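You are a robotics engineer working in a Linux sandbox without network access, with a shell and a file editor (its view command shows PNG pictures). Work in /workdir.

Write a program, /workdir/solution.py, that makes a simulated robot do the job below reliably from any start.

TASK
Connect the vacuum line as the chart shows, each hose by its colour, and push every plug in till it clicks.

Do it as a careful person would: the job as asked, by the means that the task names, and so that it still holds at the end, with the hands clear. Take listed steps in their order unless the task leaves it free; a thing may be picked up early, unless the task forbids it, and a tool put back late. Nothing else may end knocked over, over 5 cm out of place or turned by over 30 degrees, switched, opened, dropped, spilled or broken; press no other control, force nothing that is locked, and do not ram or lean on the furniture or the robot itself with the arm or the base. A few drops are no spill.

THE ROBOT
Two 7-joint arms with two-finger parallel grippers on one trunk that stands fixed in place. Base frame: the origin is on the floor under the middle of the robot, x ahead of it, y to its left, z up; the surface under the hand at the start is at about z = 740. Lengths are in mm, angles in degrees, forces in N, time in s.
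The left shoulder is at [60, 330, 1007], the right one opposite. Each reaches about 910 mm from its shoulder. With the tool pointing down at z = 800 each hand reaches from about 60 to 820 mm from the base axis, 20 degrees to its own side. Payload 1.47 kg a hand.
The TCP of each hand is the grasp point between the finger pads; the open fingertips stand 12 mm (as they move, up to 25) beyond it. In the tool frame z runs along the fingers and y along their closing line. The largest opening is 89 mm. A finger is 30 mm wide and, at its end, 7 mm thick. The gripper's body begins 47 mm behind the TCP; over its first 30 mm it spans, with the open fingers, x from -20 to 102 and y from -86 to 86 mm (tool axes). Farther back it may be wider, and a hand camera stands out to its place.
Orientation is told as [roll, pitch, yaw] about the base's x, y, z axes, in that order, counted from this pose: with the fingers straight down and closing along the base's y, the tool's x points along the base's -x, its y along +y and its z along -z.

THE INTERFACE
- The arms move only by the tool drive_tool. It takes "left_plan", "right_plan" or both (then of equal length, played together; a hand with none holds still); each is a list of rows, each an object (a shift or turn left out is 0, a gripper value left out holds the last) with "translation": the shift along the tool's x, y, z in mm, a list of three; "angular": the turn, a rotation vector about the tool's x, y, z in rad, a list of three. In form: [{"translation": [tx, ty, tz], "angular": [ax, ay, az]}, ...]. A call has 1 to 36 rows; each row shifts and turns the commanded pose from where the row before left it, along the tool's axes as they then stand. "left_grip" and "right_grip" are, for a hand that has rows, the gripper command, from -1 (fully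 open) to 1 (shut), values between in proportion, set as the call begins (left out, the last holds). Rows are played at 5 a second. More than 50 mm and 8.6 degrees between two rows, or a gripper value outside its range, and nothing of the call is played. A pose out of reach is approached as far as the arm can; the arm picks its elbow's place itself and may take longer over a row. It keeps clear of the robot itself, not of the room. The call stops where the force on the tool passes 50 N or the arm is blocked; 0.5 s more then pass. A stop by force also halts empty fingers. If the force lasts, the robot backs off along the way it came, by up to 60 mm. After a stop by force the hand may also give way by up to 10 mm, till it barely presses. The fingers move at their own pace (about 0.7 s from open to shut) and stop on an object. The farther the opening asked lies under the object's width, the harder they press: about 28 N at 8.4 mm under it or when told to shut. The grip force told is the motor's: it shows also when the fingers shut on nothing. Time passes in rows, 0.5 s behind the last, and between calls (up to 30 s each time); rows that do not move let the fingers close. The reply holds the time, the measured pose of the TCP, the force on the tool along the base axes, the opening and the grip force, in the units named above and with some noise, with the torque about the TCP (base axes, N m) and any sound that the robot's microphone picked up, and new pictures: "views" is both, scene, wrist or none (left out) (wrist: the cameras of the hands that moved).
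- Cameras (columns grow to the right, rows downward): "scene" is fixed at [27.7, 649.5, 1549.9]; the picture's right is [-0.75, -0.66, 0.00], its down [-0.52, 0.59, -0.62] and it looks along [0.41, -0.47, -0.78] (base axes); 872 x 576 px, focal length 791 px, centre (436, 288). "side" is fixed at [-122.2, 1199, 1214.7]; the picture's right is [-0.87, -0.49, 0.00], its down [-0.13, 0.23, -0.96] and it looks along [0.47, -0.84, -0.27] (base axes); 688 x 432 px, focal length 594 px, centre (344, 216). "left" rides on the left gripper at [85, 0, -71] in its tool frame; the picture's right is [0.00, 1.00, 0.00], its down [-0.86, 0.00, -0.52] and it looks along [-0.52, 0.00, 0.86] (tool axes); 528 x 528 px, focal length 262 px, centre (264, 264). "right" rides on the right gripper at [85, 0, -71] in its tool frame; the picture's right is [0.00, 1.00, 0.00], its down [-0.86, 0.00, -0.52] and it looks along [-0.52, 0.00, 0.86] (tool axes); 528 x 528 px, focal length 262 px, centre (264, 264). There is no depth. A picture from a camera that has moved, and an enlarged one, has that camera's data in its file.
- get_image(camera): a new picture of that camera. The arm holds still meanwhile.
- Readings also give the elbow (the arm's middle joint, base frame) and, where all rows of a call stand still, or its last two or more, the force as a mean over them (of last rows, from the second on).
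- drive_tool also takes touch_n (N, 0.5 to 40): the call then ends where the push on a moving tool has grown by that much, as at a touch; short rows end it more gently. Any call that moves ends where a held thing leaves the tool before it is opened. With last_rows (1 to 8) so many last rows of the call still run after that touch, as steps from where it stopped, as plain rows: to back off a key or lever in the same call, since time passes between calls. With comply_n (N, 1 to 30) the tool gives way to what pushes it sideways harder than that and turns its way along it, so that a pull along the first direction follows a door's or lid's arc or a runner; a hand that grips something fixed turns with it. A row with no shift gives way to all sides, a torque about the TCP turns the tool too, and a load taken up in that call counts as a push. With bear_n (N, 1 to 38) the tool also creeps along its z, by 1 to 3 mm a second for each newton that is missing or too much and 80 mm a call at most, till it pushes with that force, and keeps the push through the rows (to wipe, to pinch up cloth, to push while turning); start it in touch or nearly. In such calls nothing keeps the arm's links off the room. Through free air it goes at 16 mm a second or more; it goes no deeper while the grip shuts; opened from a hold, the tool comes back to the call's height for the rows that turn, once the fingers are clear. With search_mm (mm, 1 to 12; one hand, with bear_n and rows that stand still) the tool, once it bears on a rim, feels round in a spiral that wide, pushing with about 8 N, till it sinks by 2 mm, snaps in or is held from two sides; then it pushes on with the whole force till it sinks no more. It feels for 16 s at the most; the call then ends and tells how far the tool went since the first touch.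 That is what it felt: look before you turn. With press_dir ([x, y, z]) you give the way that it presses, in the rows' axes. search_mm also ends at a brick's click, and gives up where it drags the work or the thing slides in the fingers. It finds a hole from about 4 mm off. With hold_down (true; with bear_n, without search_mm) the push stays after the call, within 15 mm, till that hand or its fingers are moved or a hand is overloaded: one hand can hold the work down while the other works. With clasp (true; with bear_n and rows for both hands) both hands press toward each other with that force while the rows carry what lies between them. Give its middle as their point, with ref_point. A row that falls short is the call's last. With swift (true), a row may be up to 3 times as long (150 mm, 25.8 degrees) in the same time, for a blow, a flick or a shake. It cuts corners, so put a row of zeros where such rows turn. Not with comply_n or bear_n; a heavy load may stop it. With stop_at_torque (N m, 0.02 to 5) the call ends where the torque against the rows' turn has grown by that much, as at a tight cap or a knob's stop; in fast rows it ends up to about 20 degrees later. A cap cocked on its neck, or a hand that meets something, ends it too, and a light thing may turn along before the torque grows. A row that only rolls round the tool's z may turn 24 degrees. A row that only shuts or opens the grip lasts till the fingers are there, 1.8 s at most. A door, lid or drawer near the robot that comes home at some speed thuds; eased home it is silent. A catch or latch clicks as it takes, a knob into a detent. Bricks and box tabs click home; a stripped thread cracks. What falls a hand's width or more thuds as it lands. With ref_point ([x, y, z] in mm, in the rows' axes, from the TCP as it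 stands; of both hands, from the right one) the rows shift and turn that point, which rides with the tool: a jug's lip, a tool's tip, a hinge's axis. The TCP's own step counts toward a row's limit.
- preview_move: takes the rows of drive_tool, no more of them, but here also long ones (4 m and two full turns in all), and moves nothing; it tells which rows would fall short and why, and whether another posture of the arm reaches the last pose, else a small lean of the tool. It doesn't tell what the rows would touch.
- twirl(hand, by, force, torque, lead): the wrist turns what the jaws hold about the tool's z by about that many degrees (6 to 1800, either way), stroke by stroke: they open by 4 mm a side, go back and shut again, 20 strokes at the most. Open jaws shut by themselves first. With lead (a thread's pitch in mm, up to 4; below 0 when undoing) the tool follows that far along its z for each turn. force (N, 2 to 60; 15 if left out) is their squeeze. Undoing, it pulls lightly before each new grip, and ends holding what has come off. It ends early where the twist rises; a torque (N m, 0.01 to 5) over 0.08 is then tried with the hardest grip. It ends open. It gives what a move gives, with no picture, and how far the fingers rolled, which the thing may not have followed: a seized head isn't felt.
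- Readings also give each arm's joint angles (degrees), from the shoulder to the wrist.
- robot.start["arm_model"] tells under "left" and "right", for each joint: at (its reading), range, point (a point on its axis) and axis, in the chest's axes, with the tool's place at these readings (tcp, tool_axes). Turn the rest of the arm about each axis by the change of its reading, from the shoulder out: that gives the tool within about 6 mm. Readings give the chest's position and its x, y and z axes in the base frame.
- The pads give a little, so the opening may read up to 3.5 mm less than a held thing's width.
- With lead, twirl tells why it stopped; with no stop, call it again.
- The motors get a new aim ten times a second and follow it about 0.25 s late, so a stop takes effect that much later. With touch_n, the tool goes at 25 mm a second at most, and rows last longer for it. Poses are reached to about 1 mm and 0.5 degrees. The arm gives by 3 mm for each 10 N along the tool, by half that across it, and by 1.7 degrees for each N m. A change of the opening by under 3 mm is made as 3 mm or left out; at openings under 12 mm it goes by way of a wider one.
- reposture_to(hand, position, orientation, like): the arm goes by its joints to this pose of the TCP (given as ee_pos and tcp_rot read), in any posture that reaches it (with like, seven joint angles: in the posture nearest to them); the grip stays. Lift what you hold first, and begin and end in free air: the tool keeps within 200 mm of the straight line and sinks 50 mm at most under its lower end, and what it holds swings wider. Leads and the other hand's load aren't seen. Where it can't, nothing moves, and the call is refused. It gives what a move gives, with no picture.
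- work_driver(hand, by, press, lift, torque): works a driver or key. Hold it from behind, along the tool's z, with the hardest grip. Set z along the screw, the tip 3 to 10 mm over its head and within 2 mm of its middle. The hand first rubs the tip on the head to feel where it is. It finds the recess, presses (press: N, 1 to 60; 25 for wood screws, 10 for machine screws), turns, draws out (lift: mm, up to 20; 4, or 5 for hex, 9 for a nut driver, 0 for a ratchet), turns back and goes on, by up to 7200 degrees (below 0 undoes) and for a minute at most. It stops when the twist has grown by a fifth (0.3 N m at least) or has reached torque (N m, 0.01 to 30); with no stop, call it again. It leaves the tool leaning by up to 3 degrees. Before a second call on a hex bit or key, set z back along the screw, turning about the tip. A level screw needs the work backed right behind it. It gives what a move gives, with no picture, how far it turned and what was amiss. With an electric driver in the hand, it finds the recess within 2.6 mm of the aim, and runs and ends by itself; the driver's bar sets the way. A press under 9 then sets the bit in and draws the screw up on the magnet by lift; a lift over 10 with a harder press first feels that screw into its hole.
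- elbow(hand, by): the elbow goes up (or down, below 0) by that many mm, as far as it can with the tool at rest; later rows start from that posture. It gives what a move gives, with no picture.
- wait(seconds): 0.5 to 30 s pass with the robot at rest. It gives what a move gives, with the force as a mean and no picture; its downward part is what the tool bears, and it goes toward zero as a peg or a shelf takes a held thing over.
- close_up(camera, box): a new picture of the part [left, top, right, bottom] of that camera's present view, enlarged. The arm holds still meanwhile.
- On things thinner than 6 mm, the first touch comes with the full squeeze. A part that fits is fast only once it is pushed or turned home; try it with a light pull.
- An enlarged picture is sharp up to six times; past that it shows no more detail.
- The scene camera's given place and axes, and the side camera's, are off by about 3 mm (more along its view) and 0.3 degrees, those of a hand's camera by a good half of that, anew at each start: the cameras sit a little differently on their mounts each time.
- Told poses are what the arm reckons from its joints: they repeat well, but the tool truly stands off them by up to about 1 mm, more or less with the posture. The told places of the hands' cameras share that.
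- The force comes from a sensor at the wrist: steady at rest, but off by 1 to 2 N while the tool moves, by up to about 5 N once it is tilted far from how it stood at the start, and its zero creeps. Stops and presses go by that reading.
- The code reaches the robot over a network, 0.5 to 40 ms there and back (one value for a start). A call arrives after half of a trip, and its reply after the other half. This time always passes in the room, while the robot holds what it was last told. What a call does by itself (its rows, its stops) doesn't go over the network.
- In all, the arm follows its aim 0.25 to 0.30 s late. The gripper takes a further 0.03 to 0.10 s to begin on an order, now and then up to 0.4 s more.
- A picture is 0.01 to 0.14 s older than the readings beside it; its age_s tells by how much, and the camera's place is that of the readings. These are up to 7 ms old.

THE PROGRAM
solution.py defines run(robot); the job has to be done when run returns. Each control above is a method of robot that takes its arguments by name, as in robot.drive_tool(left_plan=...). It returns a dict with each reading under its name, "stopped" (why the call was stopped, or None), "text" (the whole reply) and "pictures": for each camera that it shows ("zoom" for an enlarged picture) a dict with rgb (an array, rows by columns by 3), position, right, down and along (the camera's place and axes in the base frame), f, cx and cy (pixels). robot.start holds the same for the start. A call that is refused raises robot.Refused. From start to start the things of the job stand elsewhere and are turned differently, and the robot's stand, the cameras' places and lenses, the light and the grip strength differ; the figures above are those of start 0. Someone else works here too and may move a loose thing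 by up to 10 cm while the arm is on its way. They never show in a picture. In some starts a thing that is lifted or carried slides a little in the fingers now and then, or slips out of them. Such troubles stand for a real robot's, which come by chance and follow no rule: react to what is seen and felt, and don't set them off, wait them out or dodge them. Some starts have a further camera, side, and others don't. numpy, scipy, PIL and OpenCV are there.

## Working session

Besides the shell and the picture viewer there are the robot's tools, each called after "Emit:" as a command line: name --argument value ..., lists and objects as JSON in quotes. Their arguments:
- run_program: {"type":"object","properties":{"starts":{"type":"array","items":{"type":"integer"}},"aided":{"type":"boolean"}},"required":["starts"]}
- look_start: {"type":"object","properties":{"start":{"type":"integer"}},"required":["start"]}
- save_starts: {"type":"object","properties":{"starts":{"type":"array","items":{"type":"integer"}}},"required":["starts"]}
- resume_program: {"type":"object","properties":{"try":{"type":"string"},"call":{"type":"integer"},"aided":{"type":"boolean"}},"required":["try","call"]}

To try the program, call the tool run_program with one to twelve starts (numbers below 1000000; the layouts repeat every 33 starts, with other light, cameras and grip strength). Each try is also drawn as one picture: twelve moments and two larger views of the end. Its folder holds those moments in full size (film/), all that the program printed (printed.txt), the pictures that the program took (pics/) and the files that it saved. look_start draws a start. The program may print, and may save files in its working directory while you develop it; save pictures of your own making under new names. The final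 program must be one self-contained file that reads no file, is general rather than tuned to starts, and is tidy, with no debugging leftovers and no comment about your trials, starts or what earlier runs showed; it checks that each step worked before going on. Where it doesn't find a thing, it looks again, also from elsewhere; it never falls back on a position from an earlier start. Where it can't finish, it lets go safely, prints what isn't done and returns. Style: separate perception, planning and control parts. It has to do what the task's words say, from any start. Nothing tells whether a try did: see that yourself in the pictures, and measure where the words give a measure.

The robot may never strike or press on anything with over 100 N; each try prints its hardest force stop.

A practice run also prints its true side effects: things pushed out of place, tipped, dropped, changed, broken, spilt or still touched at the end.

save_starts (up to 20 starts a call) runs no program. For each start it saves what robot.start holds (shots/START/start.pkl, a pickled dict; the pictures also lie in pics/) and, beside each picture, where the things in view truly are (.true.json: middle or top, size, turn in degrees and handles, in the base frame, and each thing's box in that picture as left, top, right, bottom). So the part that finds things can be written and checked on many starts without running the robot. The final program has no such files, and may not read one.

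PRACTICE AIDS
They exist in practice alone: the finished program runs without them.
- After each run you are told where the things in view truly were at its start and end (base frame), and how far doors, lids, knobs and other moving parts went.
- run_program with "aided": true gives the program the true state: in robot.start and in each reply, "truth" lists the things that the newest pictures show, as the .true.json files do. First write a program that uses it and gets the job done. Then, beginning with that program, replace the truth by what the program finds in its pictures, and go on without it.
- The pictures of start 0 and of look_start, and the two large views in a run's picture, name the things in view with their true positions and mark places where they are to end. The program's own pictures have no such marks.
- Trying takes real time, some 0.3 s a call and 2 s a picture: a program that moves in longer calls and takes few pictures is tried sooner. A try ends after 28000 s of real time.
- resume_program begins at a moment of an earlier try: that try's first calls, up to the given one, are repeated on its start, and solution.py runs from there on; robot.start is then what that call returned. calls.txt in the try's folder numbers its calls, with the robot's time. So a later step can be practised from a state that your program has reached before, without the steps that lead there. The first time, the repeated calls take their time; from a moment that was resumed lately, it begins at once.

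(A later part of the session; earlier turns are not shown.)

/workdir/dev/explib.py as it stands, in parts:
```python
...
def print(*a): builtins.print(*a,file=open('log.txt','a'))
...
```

```bash
cd /workdir && sed -n 901,1300p solution.py
```

```text
    landing: "Hold" = None

    @property
    def opening(self):
        return max(14.0, self.width + 2 * np.clip(self.room - 2, 2.5, 6))


class Access:
    """How the fingers can get at a loose plug, with the sockets in `seated` filled."""

    def __init__(self, plug, wiring, seated):
        self.plug = plug
        self.filled = plug.plan.bench.row[sorted(seated)]
        self.line = trace_hose(plug)
        self.free = free_room(plug, self.line, [wiring[socket] for socket in seated])
        self.holds = []
        for index in range(2, len(self.line) - 2):
            back, place = (index + 0.5) * LINE_STEP, self.line[index]
            front = back - FINGER_WIDTH / 2 - 2
            yaw = plug.yaw if front < BODY_LENGTH else yaw_of(self.line[index - 2] - self.line[index + 2])
            radius = (BODY_RADIUS if front < BODY_LENGTH else
                      BOOT_RADII[0] if front < BODY_LENGTH + BOOT_LENGTH else HOSE_RADIUS)
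            leans = safe_leans(place, yaw, self.filled)
            if leans:
                self.holds.append(Hold(back, place, yaw, 2 * radius, self.room(place, yaw, radius), leans))

    def room(self, place, yaw, radius=BODY_RADIUS):
        """The gap between the fingers, shut on something of this radius, and all else; below 0, the overlap."""
        across = radius + FINGER_THICKNESS
        footprint = patch((-FINGER_WIDTH / 2, FINGER_WIDTH / 2 - 2), (-across, across), 2)
        gaps = self.plug.plan.at(self.free, laid(footprint, place, yaw))
        return np.maximum(gaps.min(-1), 0) - 40 * (gaps < 0).mean(-1)

    def push_hold(self):
        """A free hold from which the plug can be pushed in, or None."""
        holds = [hold for hold in self.holds if hold.back <= LAST_HOLD and hold.room >= ENOUGH_ROOM]
        return max(holds, key=lambda hold: min(hold.room, 7) - ((hold.back - BEST_HOLD) / 6) ** 2, default=None)

    def tight_hold(self, whim):
        """A hold for the push that the fingers can edge their way to from a free place close by, or None."""
        options = []
        for hold in [hold for hold in self.holds if hold.back <= LAST_HOLD]:
            landings = [other for other in self.holds if 0 < other.back - hold.back < 45]
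            shifts = [(ahead, 0) for ahead in range(4, 30, 4)] + [(0, left) for left in range(-12, 13, 3) if left]
            places = laid(np.array(shifts), hold.place, hold.yaw)
            landings += [replace(hold, back=hold.back - shift[0], place=place) for shift, place in zip(shifts, places)]
            for landing in [landing for landing in landings if self.room(landing.place, landing.yaw) >= ENOUGH_ROOM]:
                leans = [lean for lean in safe_leans(landing.place, landing.yaw, self.filled) if lean in hold.leans]
                effort = np.linalg.norm(landing.place - hold.place) / (3 if landing.back == hold.back else 8)
                if leans:
                    options.append((effort + ((hold.back - BEST_HOLD) / 8) ** 2 + whim(),
                                    replace(hold, leans=leans, landing=landing)))
        return min(options, key=lambda option: option[0])[1] if options else None

    def way_out(self, hold):
        """How far the plug has to be drawn back till nothing lies over or close to its front."""
        ahead = np.arange(min(-12.0, FINGER_WIDTH / 2 - (hold.landing or hold).back), PIN_LENGTH + 5)
        covered = ahead[self.plug.plan.at(self.free, self.plug.along(ahead)) < 7]
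        return ahead[-1] + 4 - covered.min() if len(covered) else 0.0

    def best_pull(self, back, wanted, shadow, whim):
        """The hold, best this far `back`, and the shift, best `wanted` long, that most likely free the plug."""
        def drawback(hold):
            return abs(hold.back - back) / 25 - min(hold.room, ENOUGH_ROOM + 1)

        holds, options = [], []
        for hold in sorted(self.holds, key=drawback):
            if len(holds) < 3 and all(abs(hold.back - other.back) > FINGER_WIDTH for other in holds):
                holds.append(hold)
                risk = drawback(hold) + 2 * max(0.0, ENOUGH_ROOM - hold.room) + 3 * whim()
                options += [(risk + cost + max(0.0, wanted - np.linalg.norm(shift)) / 10, hold, shift)
                            for cost, shift in self.pulls(hold, shadow)]
        return min(options, key=lambda option: option[0])[1:] if options else None

    def pulls(self, hold, shadow):
        """The shifts that are possible from one hold, each with its cost; `shadow` rates where the plug ends."""
        trailing = np.clip((hold.back - BODY_LENGTH - BOOT_LENGTH) / 50, 0, 1)
        grip = int(BEST_HOLD / LINE_STEP)
        outermost = 50 - min(self.plug.plan.bench.depth, 320)
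        for turn, distance in product(range(-75, 76, 15), range(20, 131, 10)):
            path = hold.place - np.outer(np.arange(0, distance + 1, LINE_STEP), heading(hold.yaw + turn)[:2])
            if path[-1, 0] < outermost or not safe_leans(path[-1], hold.yaw, self.filled):
                continue
            shift = path[-1] - path[0]
            track = np.vstack([self.line[:int(hold.back / LINE_STEP)], path, path[1:] + shift])[len(path) - 1:]
            cost = distance / 50 + (1 + 2 * trailing) * (turn / 60) ** 2
            cost -= np.minimum(self.room(path, hold.yaw, hold.width / 2), 0).sum() / 5
            for place, yaw, chance in ((self.line[grip] + shift, self.plug.yaw, 1 - trailing / 2),
                                       (track[grip], yaw_of(track[0] - track[grip]), trailing / 2)):
                cramped = LEANS[1] not in safe_leans(place, yaw, self.filled)
                cost += chance * (3 * shadow(place) + 15 * cramped - min(self.room(place, yaw), 14))
            yield cost, shift


# ---- the order of the plugs

def shadow_of(row, wiring, socket, place):
    """How badly a plug whose middle is at `place` will be covered by the hose that goes into a socket."""
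    other = next(index for index, colour in enumerate(wiring) if colour == wiring[socket] and index != socket)
    half_span = (row[other] - row[socket]) / 2
    angles = np.linspace(0, np.pi / 2, 20)
    out = np.r_[0, 20, BODY_LENGTH + BOOT_LENGTH + (2 * HOSE_LENGTH / np.pi - abs(half_span)) * np.sin(angles)]
    aside = np.r_[0, 0, half_span * (1 - np.cos(angles))]
    gaps = [np.hypot(out + place[0], row[socket] + bent * aside - place[1]).min() for bent in (0, 1)]
    return np.interp(gaps, (25, 50), (1, 0)).mean() * np.interp(-place[0], (70, 150), (4, 1))


def assign_sockets(plugs, wiring, seated, row):
    """The socket for each loose plug: the left one of a hose's plugs gets the left socket."""
    sockets = {}
    for colour in set(wiring):
        empty = [socket for socket, wanted in enumerate(wiring) if wanted == colour and socket not in seated]
        own = sorted((plug for plug in plugs if plug.colour == colour), key=lambda plug: -plug.along(-60)[1])
        if len(own) < len(empty):
            empty.sort(key=lambda socket: sum(abs(row[socket] - plug.place[1]) for plug in own))
        sockets.update(zip(own, empty))
    return sockets


@dataclass
class Step:
    """A plug to be put into its socket or, with `aside`, only to be drawn out of another hose's way."""
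    plug: Plug
    socket: int
    aside: bool = False


def next_step(plugs, wiring, seated, tries):
    """Take first what lies free and whose hose will cover no other loose plug."""
    row = plugs[0].plan.bench.row
    sockets = assign_sockets(plugs, wiring, seated, row)
    steps = []
    for plug, socket in sockets.items():
        blocked = Access(plug, wiring, seated).push_hold() is None
        covers = sum(shadow_of(row, wiring, socket, other.along(-BEST_HOLD)) for other in sockets if other is not plug)
        covered = max((shadow_of(row, wiring, other, plug.along(-BEST_HOLD)) for other in sockets.values()
                       if other != socket), default=0)
        begun = any(wiring[other] == plug.colour for other in seated)
        cost = 2 * blocked + 0.45 * tries[socket] ** 1.5 - plug.place[0] / 1000
        steps.append((cost + covers - 0.8 * begun, Step(plug, socket)))
        if covered > 1.5 and not begun:
            steps.append((cost + 2.4 - 0.2 * covered, Step(plug, socket, aside=True)))
    return min(steps, key=lambda step: step[0])[1]


# ======================================================================================
# Control
# ======================================================================================

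RELEASE_OPENING = 30.0
STAND_OFF = 12.0        # between pin and panel before the push
LOOK_DROP = 7.0         # a plug held this much too low leaves the socket in sight
FLUSH = 2.5             # the widest gap that a plug that is home may seem to have
WATCH_HEIGHT = 290.0
WATCH_POSTS = (230.0, 170.0, 330.0)     # how far from the middle the hands stand to look over the bench
MOST_STEPS = 60


# ---- the robot

class Link:
    """The robot with its newest readings and a count of the clicks heard."""

    def __init__(self, robot):
        self.robot = robot
        self.readings = dict(robot.start)
        self.clicks = 0

    def call(self, control, **arguments):
        reply = getattr(self.robot, control)(**arguments)
        self.readings.update(reply)
        heard = [line for line in reply["text"].splitlines() if line.startswith("heard")]
        self.clicks += sum("snap" in line or "click" in line for line in heard)
        return reply


def rows_between(pose, targets, step):
    """The rows that lead straight from pose to pose, by at most `step` each."""
    rows = []
    for target in targets:
        shift = target.place - pose.place
        turn = Rotation.from_matrix(pose.axes.T @ target.axes).as_rotvec()
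        count = int(max(np.linalg.norm(shift) / step, np.degrees(np.linalg.norm(turn)) / 7)) + 1
        for row in range(count):
            axes = pose.axes @ Rotation.from_rotvec(turn * row / count).as_matrix()
            rows.append({"translation": (shift @ axes / count).tolist(), "angular": (turn / count).tolist()})
        pose = target
    return rows


class Arm:
    """One arm with its gripper and camera."""
    STIFFNESS = 3.3     # N per mm, about the most that the arm has in any posture

    def __init__(self, link, hand):
        self.link = link
        self.hand = hand
        start = link.robot.start
        chest = Pose(np.array(start["chest position"], float), np.array(start["chest axes"], float).T)
        self.kinematics = Kinematics(start["arm_model"][hand], chest)
        self.side = np.sign(self.kinematics.shoulder[1])
        self.camera_offset = np.zeros(3)
        self.lens = self.look()
        self.mount = self.pose.inverse() @ self.lens.camera

    def reading(self, name):
        return np.array(self.link.readings[f"{self.hand}_{name}"], float)

    @property
    def pose(self):
        turn = Rotation.from_euler("xyz", self.reading("tcp_rot"), degrees=True).as_matrix()
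        return Pose(self.reading("ee_pos"), turn @ FINGERS_DOWN)

    @property
    def joints(self):
        return self.reading("joint angles")

    @property
    def opening(self):
        return float(self.reading("gripper_width"))

    @property
    def force(self):
        return self.reading("wrist_force")

    @property
    def holds_plug(self):
        return abs(self.opening - 2 * BODY_RADIUS) < 3

    def look(self):
        return View(self.link.call("get_image", camera=self.hand)["pictures"][self.hand], self.camera_offset)

    def zoom(self, pixel, width):
        """An enlarged view of the square about a pixel."""
        size = self.lens.rgb.shape[0]
        half = int(np.clip(width, size / 6, size) / 2)
        middle = np.clip(np.round(pixel), half, size - half).astype(int)
        reply = self.link.call("close_up", camera=self.hand, box=np.r_[middle - half, middle + half].tolist())
        return View(reply["pictures"]["zoom"], self.camera_offset)

    def look_at(self, point, width):
        """An enlarged view that spans `width` at the point."""
        local = self.lens.camera.apply((self.pose @ self.mount).local(point))
        return self.zoom(self.lens.project(local), width * self.lens.scale(local))

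    def look_closely(self):
        """Two enlarged views that cover all that the fingers leave free."""
        size = self.lens.rgb.shape[0]
        return [self.zoom((column, 0), 0.6 * size) for column in (0, size)]

    def play(self, rows, opening=None, **options):
        if opening is not None:
            options[f"{self.hand}_grip"] = float(np.clip(1 - 2 * opening / FULL_OPENING, -1, 1))
        return self.link.call("drive_tool", **{f"{self.hand}_plan": rows}, **options)

    def move(self, *targets, step=40.0, **options):
        """Go straight from pose to pose, by at most `step` a row."""
        rows = rows_between(self.pose, targets, step)
        for first in range(0, len(rows), 36):
            reply = self.play(rows[first:first + 36], **options)
            if reply["stopped"]:
                break
        return reply

    def press(self, direction, most, way, clicks):
        """Push harder and harder, up to `most`, till a firm push has followed a click or the tool has gone `way`.

        The arm bends aside under the load, which would wedge a plug, so each step also takes
        out the side forces and the tilt. It ends with the load taken off.
        """
        start = aim = self.pose
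        rest = self.force
        for force in np.minimum(np.linspace(0.6, 1.15, 10), 1) * most:
            clicked = self.link.clicks > clicks
            shift = (force * direction + self.force - rest) / self.STIFFNESS
            shift -= max(0.0, shift @ direction - 5) * direction
            tilt = Rotation.from_matrix(start.axes @ self.pose.axes.T).as_rotvec()
            last, aim = aim, Pose(aim.place + shift, Rotation.from_rotvec(0.7 * tilt).as_matrix() @ aim.axes)
            if self.play(rows_between(last, [aim], 3))["stopped"]:
                return
            firm = (rest - self.force) @ direction > most / 2
            if (clicked and firm) or (self.pose.place - start.place) @ direction > way:
                break
        self.play(rows_between(aim, [self.pose], 6))

    def is_at(self, target, distance=4.0, angle=3.0):
        """Whether the tool is within this distance and angle of a pose."""
        turn = Rotation.from_matrix(self.pose.axes.T @ target.axes).magnitude()
        return np.linalg.norm(self.pose.place - target.place) < distance and np.degrees(turn) < angle

    def grip(self, opening):
        self.play([{}], opening)

    def reposture(self, target, joints):
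        """Go by the joints to a pose in free air; False if the arm can't."""
        if joints is None:
            return False
        if self.is_at(target) and abs(self.joints - joints).max() < 15:
            return True
        orientation = Rotation.from_matrix(target.axes @ FINGERS_DOWN).as_euler("xyz", degrees=True)
        try:
            self.link.call("reposture_to", hand=self.hand, position=target.place.tolist(),
                           orientation=orientation.tolist(), like=joints.tolist())
        except self.link.robot.Refused:
            return False
        return self.is_at(target)


# ---- the work

class GiveUp(Exception):
    """The job can't go on."""


class Setback(Exception):
    """A step didn't work; the job goes on with empty hands and a new look."""


class Worker:
    """One arm's work down among the hoses."""

    def __init__(self, arm, bench, wiring):
        self.arm, self.bench, self.wiring = arm, bench, wiring
        self.inward = heading(bench.yaw)
        self.held = None    # the pose of the plug between the fingers, in the tool's frame
        self.roll = 0.0     # of the tool about the pin, during the push

    def descend(self, grasp, opening, height):
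        """Bring the fingers from above to this height over a grasp pose."""
        arm, above = self.arm, grasp.moved(110 * UP)
        arm.move(above.moved(40 * UP), above, opening=opening)
        if not arm.is_at(above) or arm.move(grasp.moved(height * UP), step=5, touch_n=3)["stopped"]:
            raise Setback("the fingers' way down is barred")

    def touch_down(self, grasp, doubt=4.0):
        """Lower the fingers slowly till they touch. Returns how far over the grasp pose that is."""
        if not self.arm.move(grasp.moved(-doubt * UP), step=1.5, touch_n=3)["stopped"]:
            raise Setback("the bench top was not felt")
        return self.arm.pose.place[2] - grasp.place[2]

    def withdraw(self):
        """Let go, rise out from between the hoses and open wide. A hose that clings is given slack."""
        arm = self.arm
        if arm.reading("finger_force") > 3:
            arm.grip(max(arm.opening + 12, RELEASE_OPENING))
        for force in (4, 4, 6, 6, 15):
            low = arm.pose
            rise = self.bench.top + 125 - low.place[2]
            if rise < 10 or not arm.move(low.moved(rise * UP - 4 * self.inward), step=5, touch_n=force)["stopped"]:
                break
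            arm.move(low.moved(8 * UP + 15 * unit(arm.force * [1, 1, 0] - 0.1 * self.inward)), step=5, touch_n=12)
        out, _, height = self.bench.pose.local(arm.pose.place)
        unwound = arm.pose.turned(arm.pose.place, UP, arm.joints[-1] - np.clip(arm.joints[-1], -145, 145))
        arm.move(unwound.moved((HOVER_HEIGHT + 20 - height) * UP - max(out + 100, 0) * self.inward))
        arm.grip(FULL_OPENING)

    def edge_in(self, landing, grasp, opening):
        """Come down half over the plug, nudge aside what lies next to it, and shove it off that if need be."""
        arm, height, away = self.arm, 2 * BODY_RADIUS, unit(landing.place - grasp.place)
        self.descend(landing, opening, height + 3)
        for shove in (1.5, 7, 13):
            shoved = grasp.moved(shove * away)
            arm.move(shoved.moved((height + 2.7) * UP), step=3, touch_n=5)
            height = self.touch_down(shoved)
            if height < 2:
                break
        return height

    def take(self, hold, lean):
        """Close the fingers on a hold. Where it is cramped, they may come to rest on a hose beside it."""
        arm, bench = self.arm, self.bench
        landing, grasp = (grasp_pose(bench.point(spot.place), spot.yaw + bench.yaw, lean, bench.top)
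                          for spot in (hold.landing or hold, hold))
        if hold.landing and hold.landing.back == hold.back:
            height = self.edge_in(landing, grasp, hold.opening)
        else:
            self.descend(landing, hold.opening, 7)
            if hold.landing and arm.move(landing.moved(3 * UP), grasp.moved(3 * UP), step=3, touch_n=4)["stopped"]:
                raise Setback("the fingers did not slide along to the plug")
            height = self.touch_down(grasp)
        if height > (3 if hold.back <= LAST_HOLD and hold.room >= ENOUGH_ROOM else 8):
            raise Setback("the fingers did not get down to the bench")
        arm.grip(0)
        if not HOSE_RADIUS / 2 < arm.opening < hold.width + 8:
            raise Setback("the fingers closed on something else")
        self.held = grasp_pose(np.array([-hold.back, 0, 0]), 0, lean, height - BODY_RADIUS).inverse()

    def drag(self, shift):
        """Draw what is held along the bench, easing off if it catches; then open so wide that no hose is wedged."""
        arm, start = self.arm, self.arm.pose
        shift = self.bench.pose.axes @ [*shift, 0]
        end = start.moved(shift)
        if arm.move(start.moved(4 * UP), end.moved(4 * UP), end.moved(2 * UP), step=5, touch_n=5)["stopped"]:
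            arm.move(start.moved(0.7 * (arm.pose.place - start.place)), step=5)
        arm.grip(FULL_OPENING / 2)

    def look_between_fingers(self):
        """See anew how the plug sits between the fingers, if it still does. Returns the view."""
        arm = self.arm
        view = arm.look_at(arm.pose.apply([-15, 0, 17]), 85)
```

```bash
cd /workdir && sed -n 1301,1750p solution.py
```

```text
        plug = find_held_plug(view, arm.pose @ self.held) if arm.holds_plug else None
        if plug is None:
            raise Setback("no plug shows between the fingers")
        self.held = arm.pose.inverse() @ plug
        return view

    def rolled(self, pose, socket):
        return pose.turned(self.bench.rings[socket], self.inward, self.roll)

    def before(self, socket, distance, height=0.0):
        """The tool's pose with the held plug's pin at this distance from a socket."""
        tip = self.bench.rings[socket] - distance * self.inward + height * UP
        return self.rolled(aiming_pose(self.held, tip, self.bench.yaw), socket)

    def choose_roll(self, via, push, socket):
        """Find the roll with which the joints stay best within their range on the way to a push."""
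        kinematics = self.arm.kinematics
        postures = kinematics.follow(self.arm.joints, via)
        cost, self.roll = best_roll(kinematics, self.bench, postures, push, self.bench.rings[socket], ROLLS)
        if cost == np.inf:
            raise Setback("the arm does not get to the socket from here")

    def plug_in(self, way_out, socket):
        """Draw the held plug back by `way_out`, carry it to its socket and push it home; or else lay it back."""
        arm = self.arm
        self.look_between_fingers()
        passed = [arm.pose.moved(3 * UP)]
        out = passed[0].moved(way_out * heading(yaw_of(arm.pose.axes[:, 0])))
        too_near = max(0.0, (out.place - self.before(socket, STAND_OFF).place) @ self.inward)
        high = out.moved((CARRY_HEIGHT - 3) * UP - too_near * self.inward)
        self.choose_roll([out, high], self.before(socket, -PIN_LENGTH - 5), socket)
        over = self.before(socket, STAND_OFF).moved((CARRY_HEIGHT + BODY_RADIUS - SOCKET_HEIGHT) * UP)
        try:
            for pose in (out, high, over, self.before(socket, STAND_OFF, -LOOK_DROP)):
                if arm.move(pose, step=5, touch_n=7)["stopped"] or not arm.is_at(pose) or not arm.holds_plug:
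                    raise Setback("the plug was caught or lost on the way")
                passed.append(pose)
            self.insert(socket)
        except Setback:
            if arm.opening > HOSE_RADIUS:
                arm.move(passed.pop(), step=4, touch_n=40)
                arm.move(arm.pose, *passed[::-1], step=5, touch_n=7)
            raise

    def aim(self, socket):
        """Bring the pin in line with the socket, by how both show in one picture."""
        arm = self.arm
        for _ in range(3):
            view = self.look_between_fingers()
            if plug_colour(view, arm.pose @ self.held) not in (self.wiring[socket], None):
                raise Setback("the plug has the wrong colour")
            ring = find_ring(view, self.bench.rings[socket], self.bench.yaw)
            if ring is not None:
                self.bench.rings[socket] = ring
                if arm.is_at(self.before(socket, STAND_OFF, -LOOK_DROP), 6, 5):
                    break
            arm.move(self.before(socket, STAND_OFF + 3, -LOOK_DROP), step=4, touch_n=7)
        arm.move(self.before(socket, 6), step=4, touch_n=7)

    def insert(self, socket):
        """Put the held plug into the socket before it; the second time, feel for the hole."""
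        arm = self.arm
        for feel in (False, True):
            self.aim(socket)
            clicks = arm.link.clicks
            arm.move(self.before(socket, -PIN_LENGTH / 2), step=2, touch_n=6)
            if feel and self.gap(socket) > PIN_LENGTH - 3:
                arm.play([{}] * 5, bear_n=10, press_dir=(self.inward @ arm.pose.axes).tolist(), search_mm=5)
            if self.press_home(socket, clicks):
                return
            arm.move(self.before(socket, 6), self.before(socket, STAND_OFF, -LOOK_DROP), step=3, touch_n=40)
        raise Setback("the plug did not click")

    def gap(self, socket):
        """The way that the held plug has still to go."""
        return (self.bench.rings[socket] - self.arm.pose.apply(self.held.place)) @ self.inward

    def finger_gap(self, socket):
        """The way that the fingertips can go till they meet the panel."""
        return (self.bench.rings[socket] - self.arm.pose.apply([-FINGER_WIDTH / 2, 0, FINGERTIP])) @ self.inward

    def press_home(self, socket, clicks):
        """Push the plug to its seat. Returns whether it clicked.

        If the fingers come up against the panel, or the pin is in without a click, it is taken anew and pushed again.
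        """
        arm = self.arm
        for most in (34, 41, 41):
            arm.press(self.inward, most, self.finger_gap(socket) - 0.5, clicks)
            if arm.link.clicks > clicks and self.finger_gap(socket) > 1.5:
                break
            self.look_between_fingers()
            if self.gap(socket) > PIN_LENGTH - 5:
                break
            arm.grip(2 * BODY_RADIUS + 7)
            self.grip_in_socket(socket, self.gap(socket), max(LEANS[0], lean_of(arm.pose)))
        return arm.link.clicks > clicks

    def grip_in_socket(self, socket, gap, lean):
        """Close the fingers on a plug that sticks in its socket but stands out by `gap`."""
        arm = self.arm
        plug = Pose(self.bench.rings[socket] - gap * self.inward, frame(self.bench.yaw))
        grasp = grasp_pose(plug.apply([-BEST_HOLD, 0, 0]), self.bench.yaw, lean, plug.place[2] - BODY_RADIUS - 3)
        from_above = not arm.is_at(grasp, 60, 180)
        if from_above:
            self.choose_roll([], grasp, socket)
        grasp, plug = self.rolled(grasp, socket), self.rolled(plug, socket)
        if from_above:
            arm.move(grasp.moved(120 * plug.axes[:, 2]), grasp.moved(80 * plug.axes[:, 2]), opening=RELEASE_OPENING)
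        arm.move(grasp, step=4, touch_n=5)
        if not arm.is_at(grasp):
            raise Setback("the fingers did not get round the plug")
        arm.grip(0)
        self.held = arm.pose.inverse() @ plug
        self.look_between_fingers()


class Job:
    """The whole job, with both arms."""

    def __init__(self, robot):
        self.link = Link(robot)
        self.arms = {hand: Arm(self.link, hand) for hand in ("left", "right")}
        self.bench = None
        self.wiring = ()
        self.seated = set()
        self.tries = Counter()
        self.stubborn = set()   # the sockets whose plug is to be drawn elsewhere before the next try
        self.socket = None      # the one that is being worked on
        self.random = np.random.default_rng(0)

    def whim(self):
        """A little chance in each choice about a plug that gives trouble, so that a failure is not just repeated."""
        return self.random.normal() * np.clip(self.tries[self.socket] - 1, 0, 2)

    # ---- getting to know the place

    def survey(self):
        """Find the sockets, from several places if need be. Returns the views that show them."""
        arms = sorted(self.arms.values(), key=lambda arm: arm.side * arm.pose.place[1])
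        earlier = {arm: [arm.lens] for arm in arms}
        for ahead, aside in ((400, 200), (520, 230), (330, 260), (620, 200)):
            views = []
            for arm in arms:
                place = np.array([ahead, aside * arm.side, NOMINAL_BENCH + WATCH_HEIGHT + 20])
                arm.reposture(*relaxed_pose(arm.kinematics, place, 0, 20))
            for arm in arms:
                earlier[arm].append(View(self.link.call("get_image", camera=arm.hand)["pictures"][arm.hand]))
                offset = camera_offset(earlier[arm], arm.pose, arm.opening)
                if offset is not None:
                    arm.camera_offset = offset
                size = arm.lens.rgb.shape[0]
                views += [arm.zoom((column, 0.44 * size), 0.53 * size) for column in (0, size)]
            rough = find_bench(views)
            self.bench = rough and find_bench(views, rough.yaw)
            if self.bench and len(self.bench.rings) == SOCKET_COUNT:
                return views
        raise GiveUp("the sockets were not all found")

    def read_wiring(self):
        """Read from the chart which colour belongs into each socket, from several places if need be."""
        for hand, place, lean in (("left", (-40, 40, 340), 40), ("right", (-40, -40, 340), 40),
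                                  ("left", (-80, 200, 300), 50), ("right", (-80, -200, 300), 50)):
            arm = self.arms[hand]
            self.make_way(arm, [self.bench.pose.apply(place)])
            arm.reposture(*relaxed_pose(arm.kinematics, self.bench.pose.apply(place), self.bench.yaw, lean))
            diagram = find_diagram(arm.look())
            for shift in (2, 0, -2) if diagram else ():
                middles, size = diagram
                view = arm.zoom(middles.mean(0) + [shift * size, 0], 12 * size)
                enlarged = find_diagram(view)
                self.wiring = enlarged and read_chart(view, *enlarged)
                if self.wiring:
                    return
        raise GiveUp("the chart could not be read")

    def touch_bench(self):
        """Feel for the bench top at a bare spot. Returns how much higher it is than was seen."""
        plans = self.overview()
        self.bench.depth = min(self.bench.depth, bench_depth(plans))
        arm, bench = self.arms["left"], self.bench
        place = bare_spot(plans[0], bench.pose.local(arm.pose.place)[:2])
        spot = bench.point(place)
        yaw = arm.kinematics.bearing(spot) - 30 * arm.kinematics.sense
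        worker, lean = self.hover(LEANS, place, yaw - bench.yaw, spot, yaw - bench.yaw)
        grasp = grasp_pose(spot, yaw, lean, bench.top)
        worker.descend(grasp, 26, 18)
        return worker.touch_down(grasp, doubt=15)

    def measure_bench(self, views):
        """Place the sockets anew with the felt height of the bench. An early touch may be a hose: it is repeated."""
        highest = 0.0
        for _ in range(4):
            try:
                height = self.touch_bench()
            except Setback:
                continue
            finally:
                self.clear_hands()
            if height < highest + 2.5:
                self.bench = self.bench.with_top(self.bench.top + height, views)
                return
            highest = height
        raise GiveUp("the bench top was not felt")

    # ---- looking

    def watch(self, arm, aside):
        """Put a hand high over the bench, this far to its own side of the middle."""
        place = self.bench.point([-165, arm.side * aside], WATCH_HEIGHT)
        arm.reposture(*relaxed_pose(arm.kinematics, place, self.bench.yaw))

    def watch_with_both(self, aside):
        for arm in sorted(self.arms.values(), key=lambda arm: arm.side * self.bench.pose.local(arm.pose.place)[1]):
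            self.watch(arm, aside)

    def make_way(self, arm, places):
        """Put the other hand well aside of the places where this one is to work."""
        other = next(other for other in self.arms.values() if other is not arm)
        self.watch(other, np.clip(330 + max(other.side * self.bench.pose.local(places)[:, 1]), WATCH_POSTS[0], 500))

    def overview(self, aside=WATCH_POSTS[0], closely=False):
        """Maps of the bench from both hands."""
        self.watch_with_both(aside)
        return [Map(view, self.bench) for arm in self.arms.values()
                for view in (arm.look_closely() if closely else [arm.look()])]

    def sockets_of(self, colour):
        return {socket for socket, wanted in enumerate(self.wiring) if wanted == colour}

    def loose_plugs_in(self, plan, colour):
        return [plug for plug in find_plugs(plan, colour)
                if not any(plug.is_in(socket) for socket in self.sockets_of(colour) & self.seated)]

    def find_loose_plugs(self):
        """The plugs that are still to go in. If some don't show clearly, look again from elsewhere."""
        sightings = {colour: [] for colour in set(self.wiring) if self.sockets_of(colour) - self.seated}
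        for aside in WATCH_POSTS:
            plans = self.overview(aside, closely=aside != WATCH_POSTS[0])
            plugs = []
            for colour, seen in sightings.items():
                seen += [plug for plan in plans for plug in self.loose_plugs_in(plan, colour)]
                plugs += distinct(seen)[:len(self.sockets_of(colour) - self.seated)]
            clear = [plug for plug in plugs if plug.score > CLEAR_PLUG]
            if len(clear) + len(self.seated) == SOCKET_COUNT:
                break
        return clear or plugs

    def look_down(self, arm, plug):
        """The plug as the hand over it sees it now."""
        def distance(seen):
            return np.linalg.norm(seen.place - plug.place) + abs(wrap(seen.yaw - plug.yaw))

        view = arm.zoom((arm.lens.centre[0], 0), 0.57 * arm.lens.rgb.shape[0])
        seen = min(self.loose_plugs_in(Map(view, self.bench), plug.colour), key=distance, default=None)
        if seen is None or distance(seen) > 55:
            raise Setback("the plug is no longer where it was seen")
        return Access(seen, self.wiring, self.seated)

    def gap_at(self, arm, socket):
        """How far the plug in a socket stands out, as this hand sees it; None if no plug shows there."""
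        ring = self.bench.rings[socket]
        return plug_gap(arm.look_at(ring - BODY_LENGTH / 2 * heading(self.bench.yaw), 130), ring, self.bench.yaw)

    def inspect(self, sockets):
        """Strike those sockets off the done ones whose plug isn't home. Returns those where it is half in."""
        doubtful, half_in = set(sockets), set()
        for aside in WATCH_POSTS:
            self.watch_with_both(aside)
            for socket in sorted(doubtful):
                ring = self.bench.rings[socket]
                nearest = min(self.arms.values(), key=lambda arm: np.linalg.norm(arm.pose.place - ring))
                gap = self.gap_at(nearest, socket)
                if gap is not None and gap <= FLUSH and socket in self.seated:
                    doubtful.remove(socket)
                elif gap is not None:
                    half_in.add(socket)
            if not doubtful & self.seated:
                break
        self.seated -= doubtful
        return sorted(half_in & doubtful)

    # ---- steps

    def hover(self, leans, start, start_yaw, goal, goal_yaw, rolls=(0,)):
        """Bring the hand that suits this carry over its start (in the bench's frame). Returns it and its lean."""
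        bench = self.bench
        start = bench.point(start)
        routes = plan_routes({hand: arm.kinematics for hand, arm in self.arms.items()}, bench, leans, rolls,
                             start, start_yaw + bench.yaw, goal, goal_yaw + bench.yaw)
        for route in routes:
            route.cost += 0.01 * abs(route.joints - self.arms[route.hand].joints).sum() + 3 * self.whim()
        for route in sorted(routes, key=lambda route: route.cost):
            arm = self.arms[route.hand]
            self.make_way(arm, [start, goal, route.hover.place])
            if arm.reposture(route.hover, route.joints):
                return Worker(arm, bench, self.wiring), route.lean
        raise Setback("no hand reaches the plug")

    def pull_free(self, step):
        """Draw a plug along the bench to where it lies free and no hose will come to cover it."""
        bench, plug = self.bench, step.plug
        others = [socket for socket in range(SOCKET_COUNT) if socket not in self.seated and socket != step.socket]

        def shadow(place):
            return step.aside * max((shadow_of(bench.row, self.wiring, other, place) for other in others), default=0)

        self.stubborn.discard(step.socket)
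        behind = plug.along(-80)
        worker, _ = self.hover(LEANS, behind, plug.yaw, bench.point(behind), plug.yaw)
        back, length = BEST_HOLD if step.aside else HOSE_HOLD, 20 + 15 * (self.tries[step.socket] % 7)
        pull = self.look_down(worker.arm, plug).best_pull(back, length, shadow, self.whim)
        if pull is None:
            raise Setback("there is no place to take the hose")
        hold, shift = pull
        worker, lean = self.hover(hold.leans, hold.place, hold.yaw, bench.point(hold.place + shift), hold.yaw)
        worker.take(hold, lean)
        worker.drag(shift)

    def connect(self, step):
        """Put one plug in. If it can't be taken for that, or has failed again and again, it is drawn free first."""
        bench, plug = self.bench, step.plug
        if step.aside or step.socket in self.stubborn:
            return self.pull_free(step)
        self.stubborn.add(step.socket)
        leans = safe_leans(plug.along(-BEST_HOLD - 4), plug.yaw, bench.row[sorted(self.seated)]) or LEANS
        goal = bench.rings[step.socket] - BEST_HOLD * heading(bench.yaw)
        worker, least = self.hover(leans, plug.along(-BEST_HOLD), plug.yaw, goal, 0, ROLLS)
        access = self.look_down(worker.arm, plug)
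        hold = access.push_hold() or access.tight_hold(self.whim)
        if hold is None:
            return self.pull_free(step)
        worker.take(hold, next((lean for lean in hold.leans if lean >= least), hold.leans[-1]))
        if self.tries[step.socket] < 2:
            self.stubborn.discard(step.socket)
        worker.plug_in(access.way_out(hold), step.socket)
        self.seated.add(step.socket)
        self.stubborn.discard(step.socket)

    def press_again(self, socket):
        """Push home a plug that sticks half in its socket, if a closer look shows one there."""
        place = np.array([-BODY_LENGTH, self.bench.row[socket]])
        worker, lean = self.hover(LEANS, place, 0, self.bench.point(place + [10, 0], SOCKET_HEIGHT), 0, ROLLS)
        gap = self.gap_at(worker.arm, socket)
        if gap is None:
            return
        worker.grip_in_socket(socket, gap, lean)
        if not worker.press_home(socket, self.link.clicks):
            worker.arm.move(worker.before(socket, STAND_OFF + 10), step=3, touch_n=40)
            worker.insert(socket)
        self.seated.add(socket)

    def clear_hands(self):
        """Let go with any hand that is low or not open, and raise it."""
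        for arm in self.arms.values() if self.bench else ():
            if arm.pose.place[2] < self.bench.top + HOVER_HEIGHT - 30 or arm.opening < FULL_OPENING - 10:
                Worker(arm, self.bench, self.wiring).withdraw()

    def run(self):
        """Take one step at a time, each after a new look, till all plugs have clicked and are seen to be home."""
        views = self.survey()
        self.read_wiring()
        self.measure_bench(views)
        failed = []
        for _ in range(MOST_STEPS):
            doubted = range(SOCKET_COUNT) if len(self.seated) == SOCKET_COUNT else failed
            half_in = self.inspect(doubted) if doubted else []
            if len(self.seated) == SOCKET_COUNT:
                return
            if half_in:
                self.socket, action = half_in[0], partial(self.press_again, half_in[0])
            else:
                plugs = self.find_loose_plugs()
                if not plugs:
                    raise GiveUp("a plug was not found")
                step = next_step(plugs, self.wiring, self.seated, self.tries)
                self.socket, action = step.socket, partial(self.connect, step)
            try:
                action()
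                failed = []
            except (Setback, self.link.robot.Refused):
                failed = [self.socket]
            self.tries[self.socket] += 1
            self.clear_hands()
        raise GiveUp("too many steps went wrong")


def run(robot):
    """Do the job. Whatever stops it early, the hands let go and what is left is told."""
    job = Job(robot)
    try:
        job.run()
    except Exception as reason:
        missing = [str(socket + 1) for socket in range(SOCKET_COUNT) if socket not in job.seated]
        print(f"Not done: {reason}. Sockets, counted from the left, with no plug home: {', '.join(missing)}.")
        job.clear_hands()
```

```bash
cd /workdir && grep -n "truth\|open(\|pickle\|log" solution.py; md5sum solution.py; python3 -c "
import random
random.seed()
lay=list(range(33)); random.shuffle(lay)
s=[l+33*random.randrange(30,30000) for l in lay]
print(s[:12]); print(s[12:24]); print(s[24:])
print(lay)"
```

```text
207:            return np.r_[weights * np.sign(miss) * np.sqrt(np.log1p(miss ** 2)), trial / spread]
349:        solid = cv2.morphologyEx(mask, cv2.MORPH_OPEN, np.ones((11, 11)))
419:    solid = sum(cv2.morphologyEx((labels == label).astype(np.uint8), cv2.MORPH_OPEN, np.ones((3, 3)))
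657:        return shown, shown - 0.02 * np.log1p(((values / spread) ** 2)).sum(1)
1debae8f74fca7f47bba86f728b0f8e6  solution.py
[644665, 250093, 538608, 548406, 223468, 442583, 901650, 618796, 9304, 296528, 861462, 73348]
[136418, 101643, 362775, 655408, 426565, 559153, 341717, 807217, 868502, 139760, 689165, 754196]
[853290, 253458, 815017, 733985, 436073, 424407, 233376, 664146, 712454]
[10, 19, 15, 12, 25, 20, 24, 13, 31, 23, 30, 22, 29, 3, 6, 28, 7, 1, 2, 4, 8, 5, 26, 14, 9, 18, 16, 32, 11, 27, 0, 21, 17]
```

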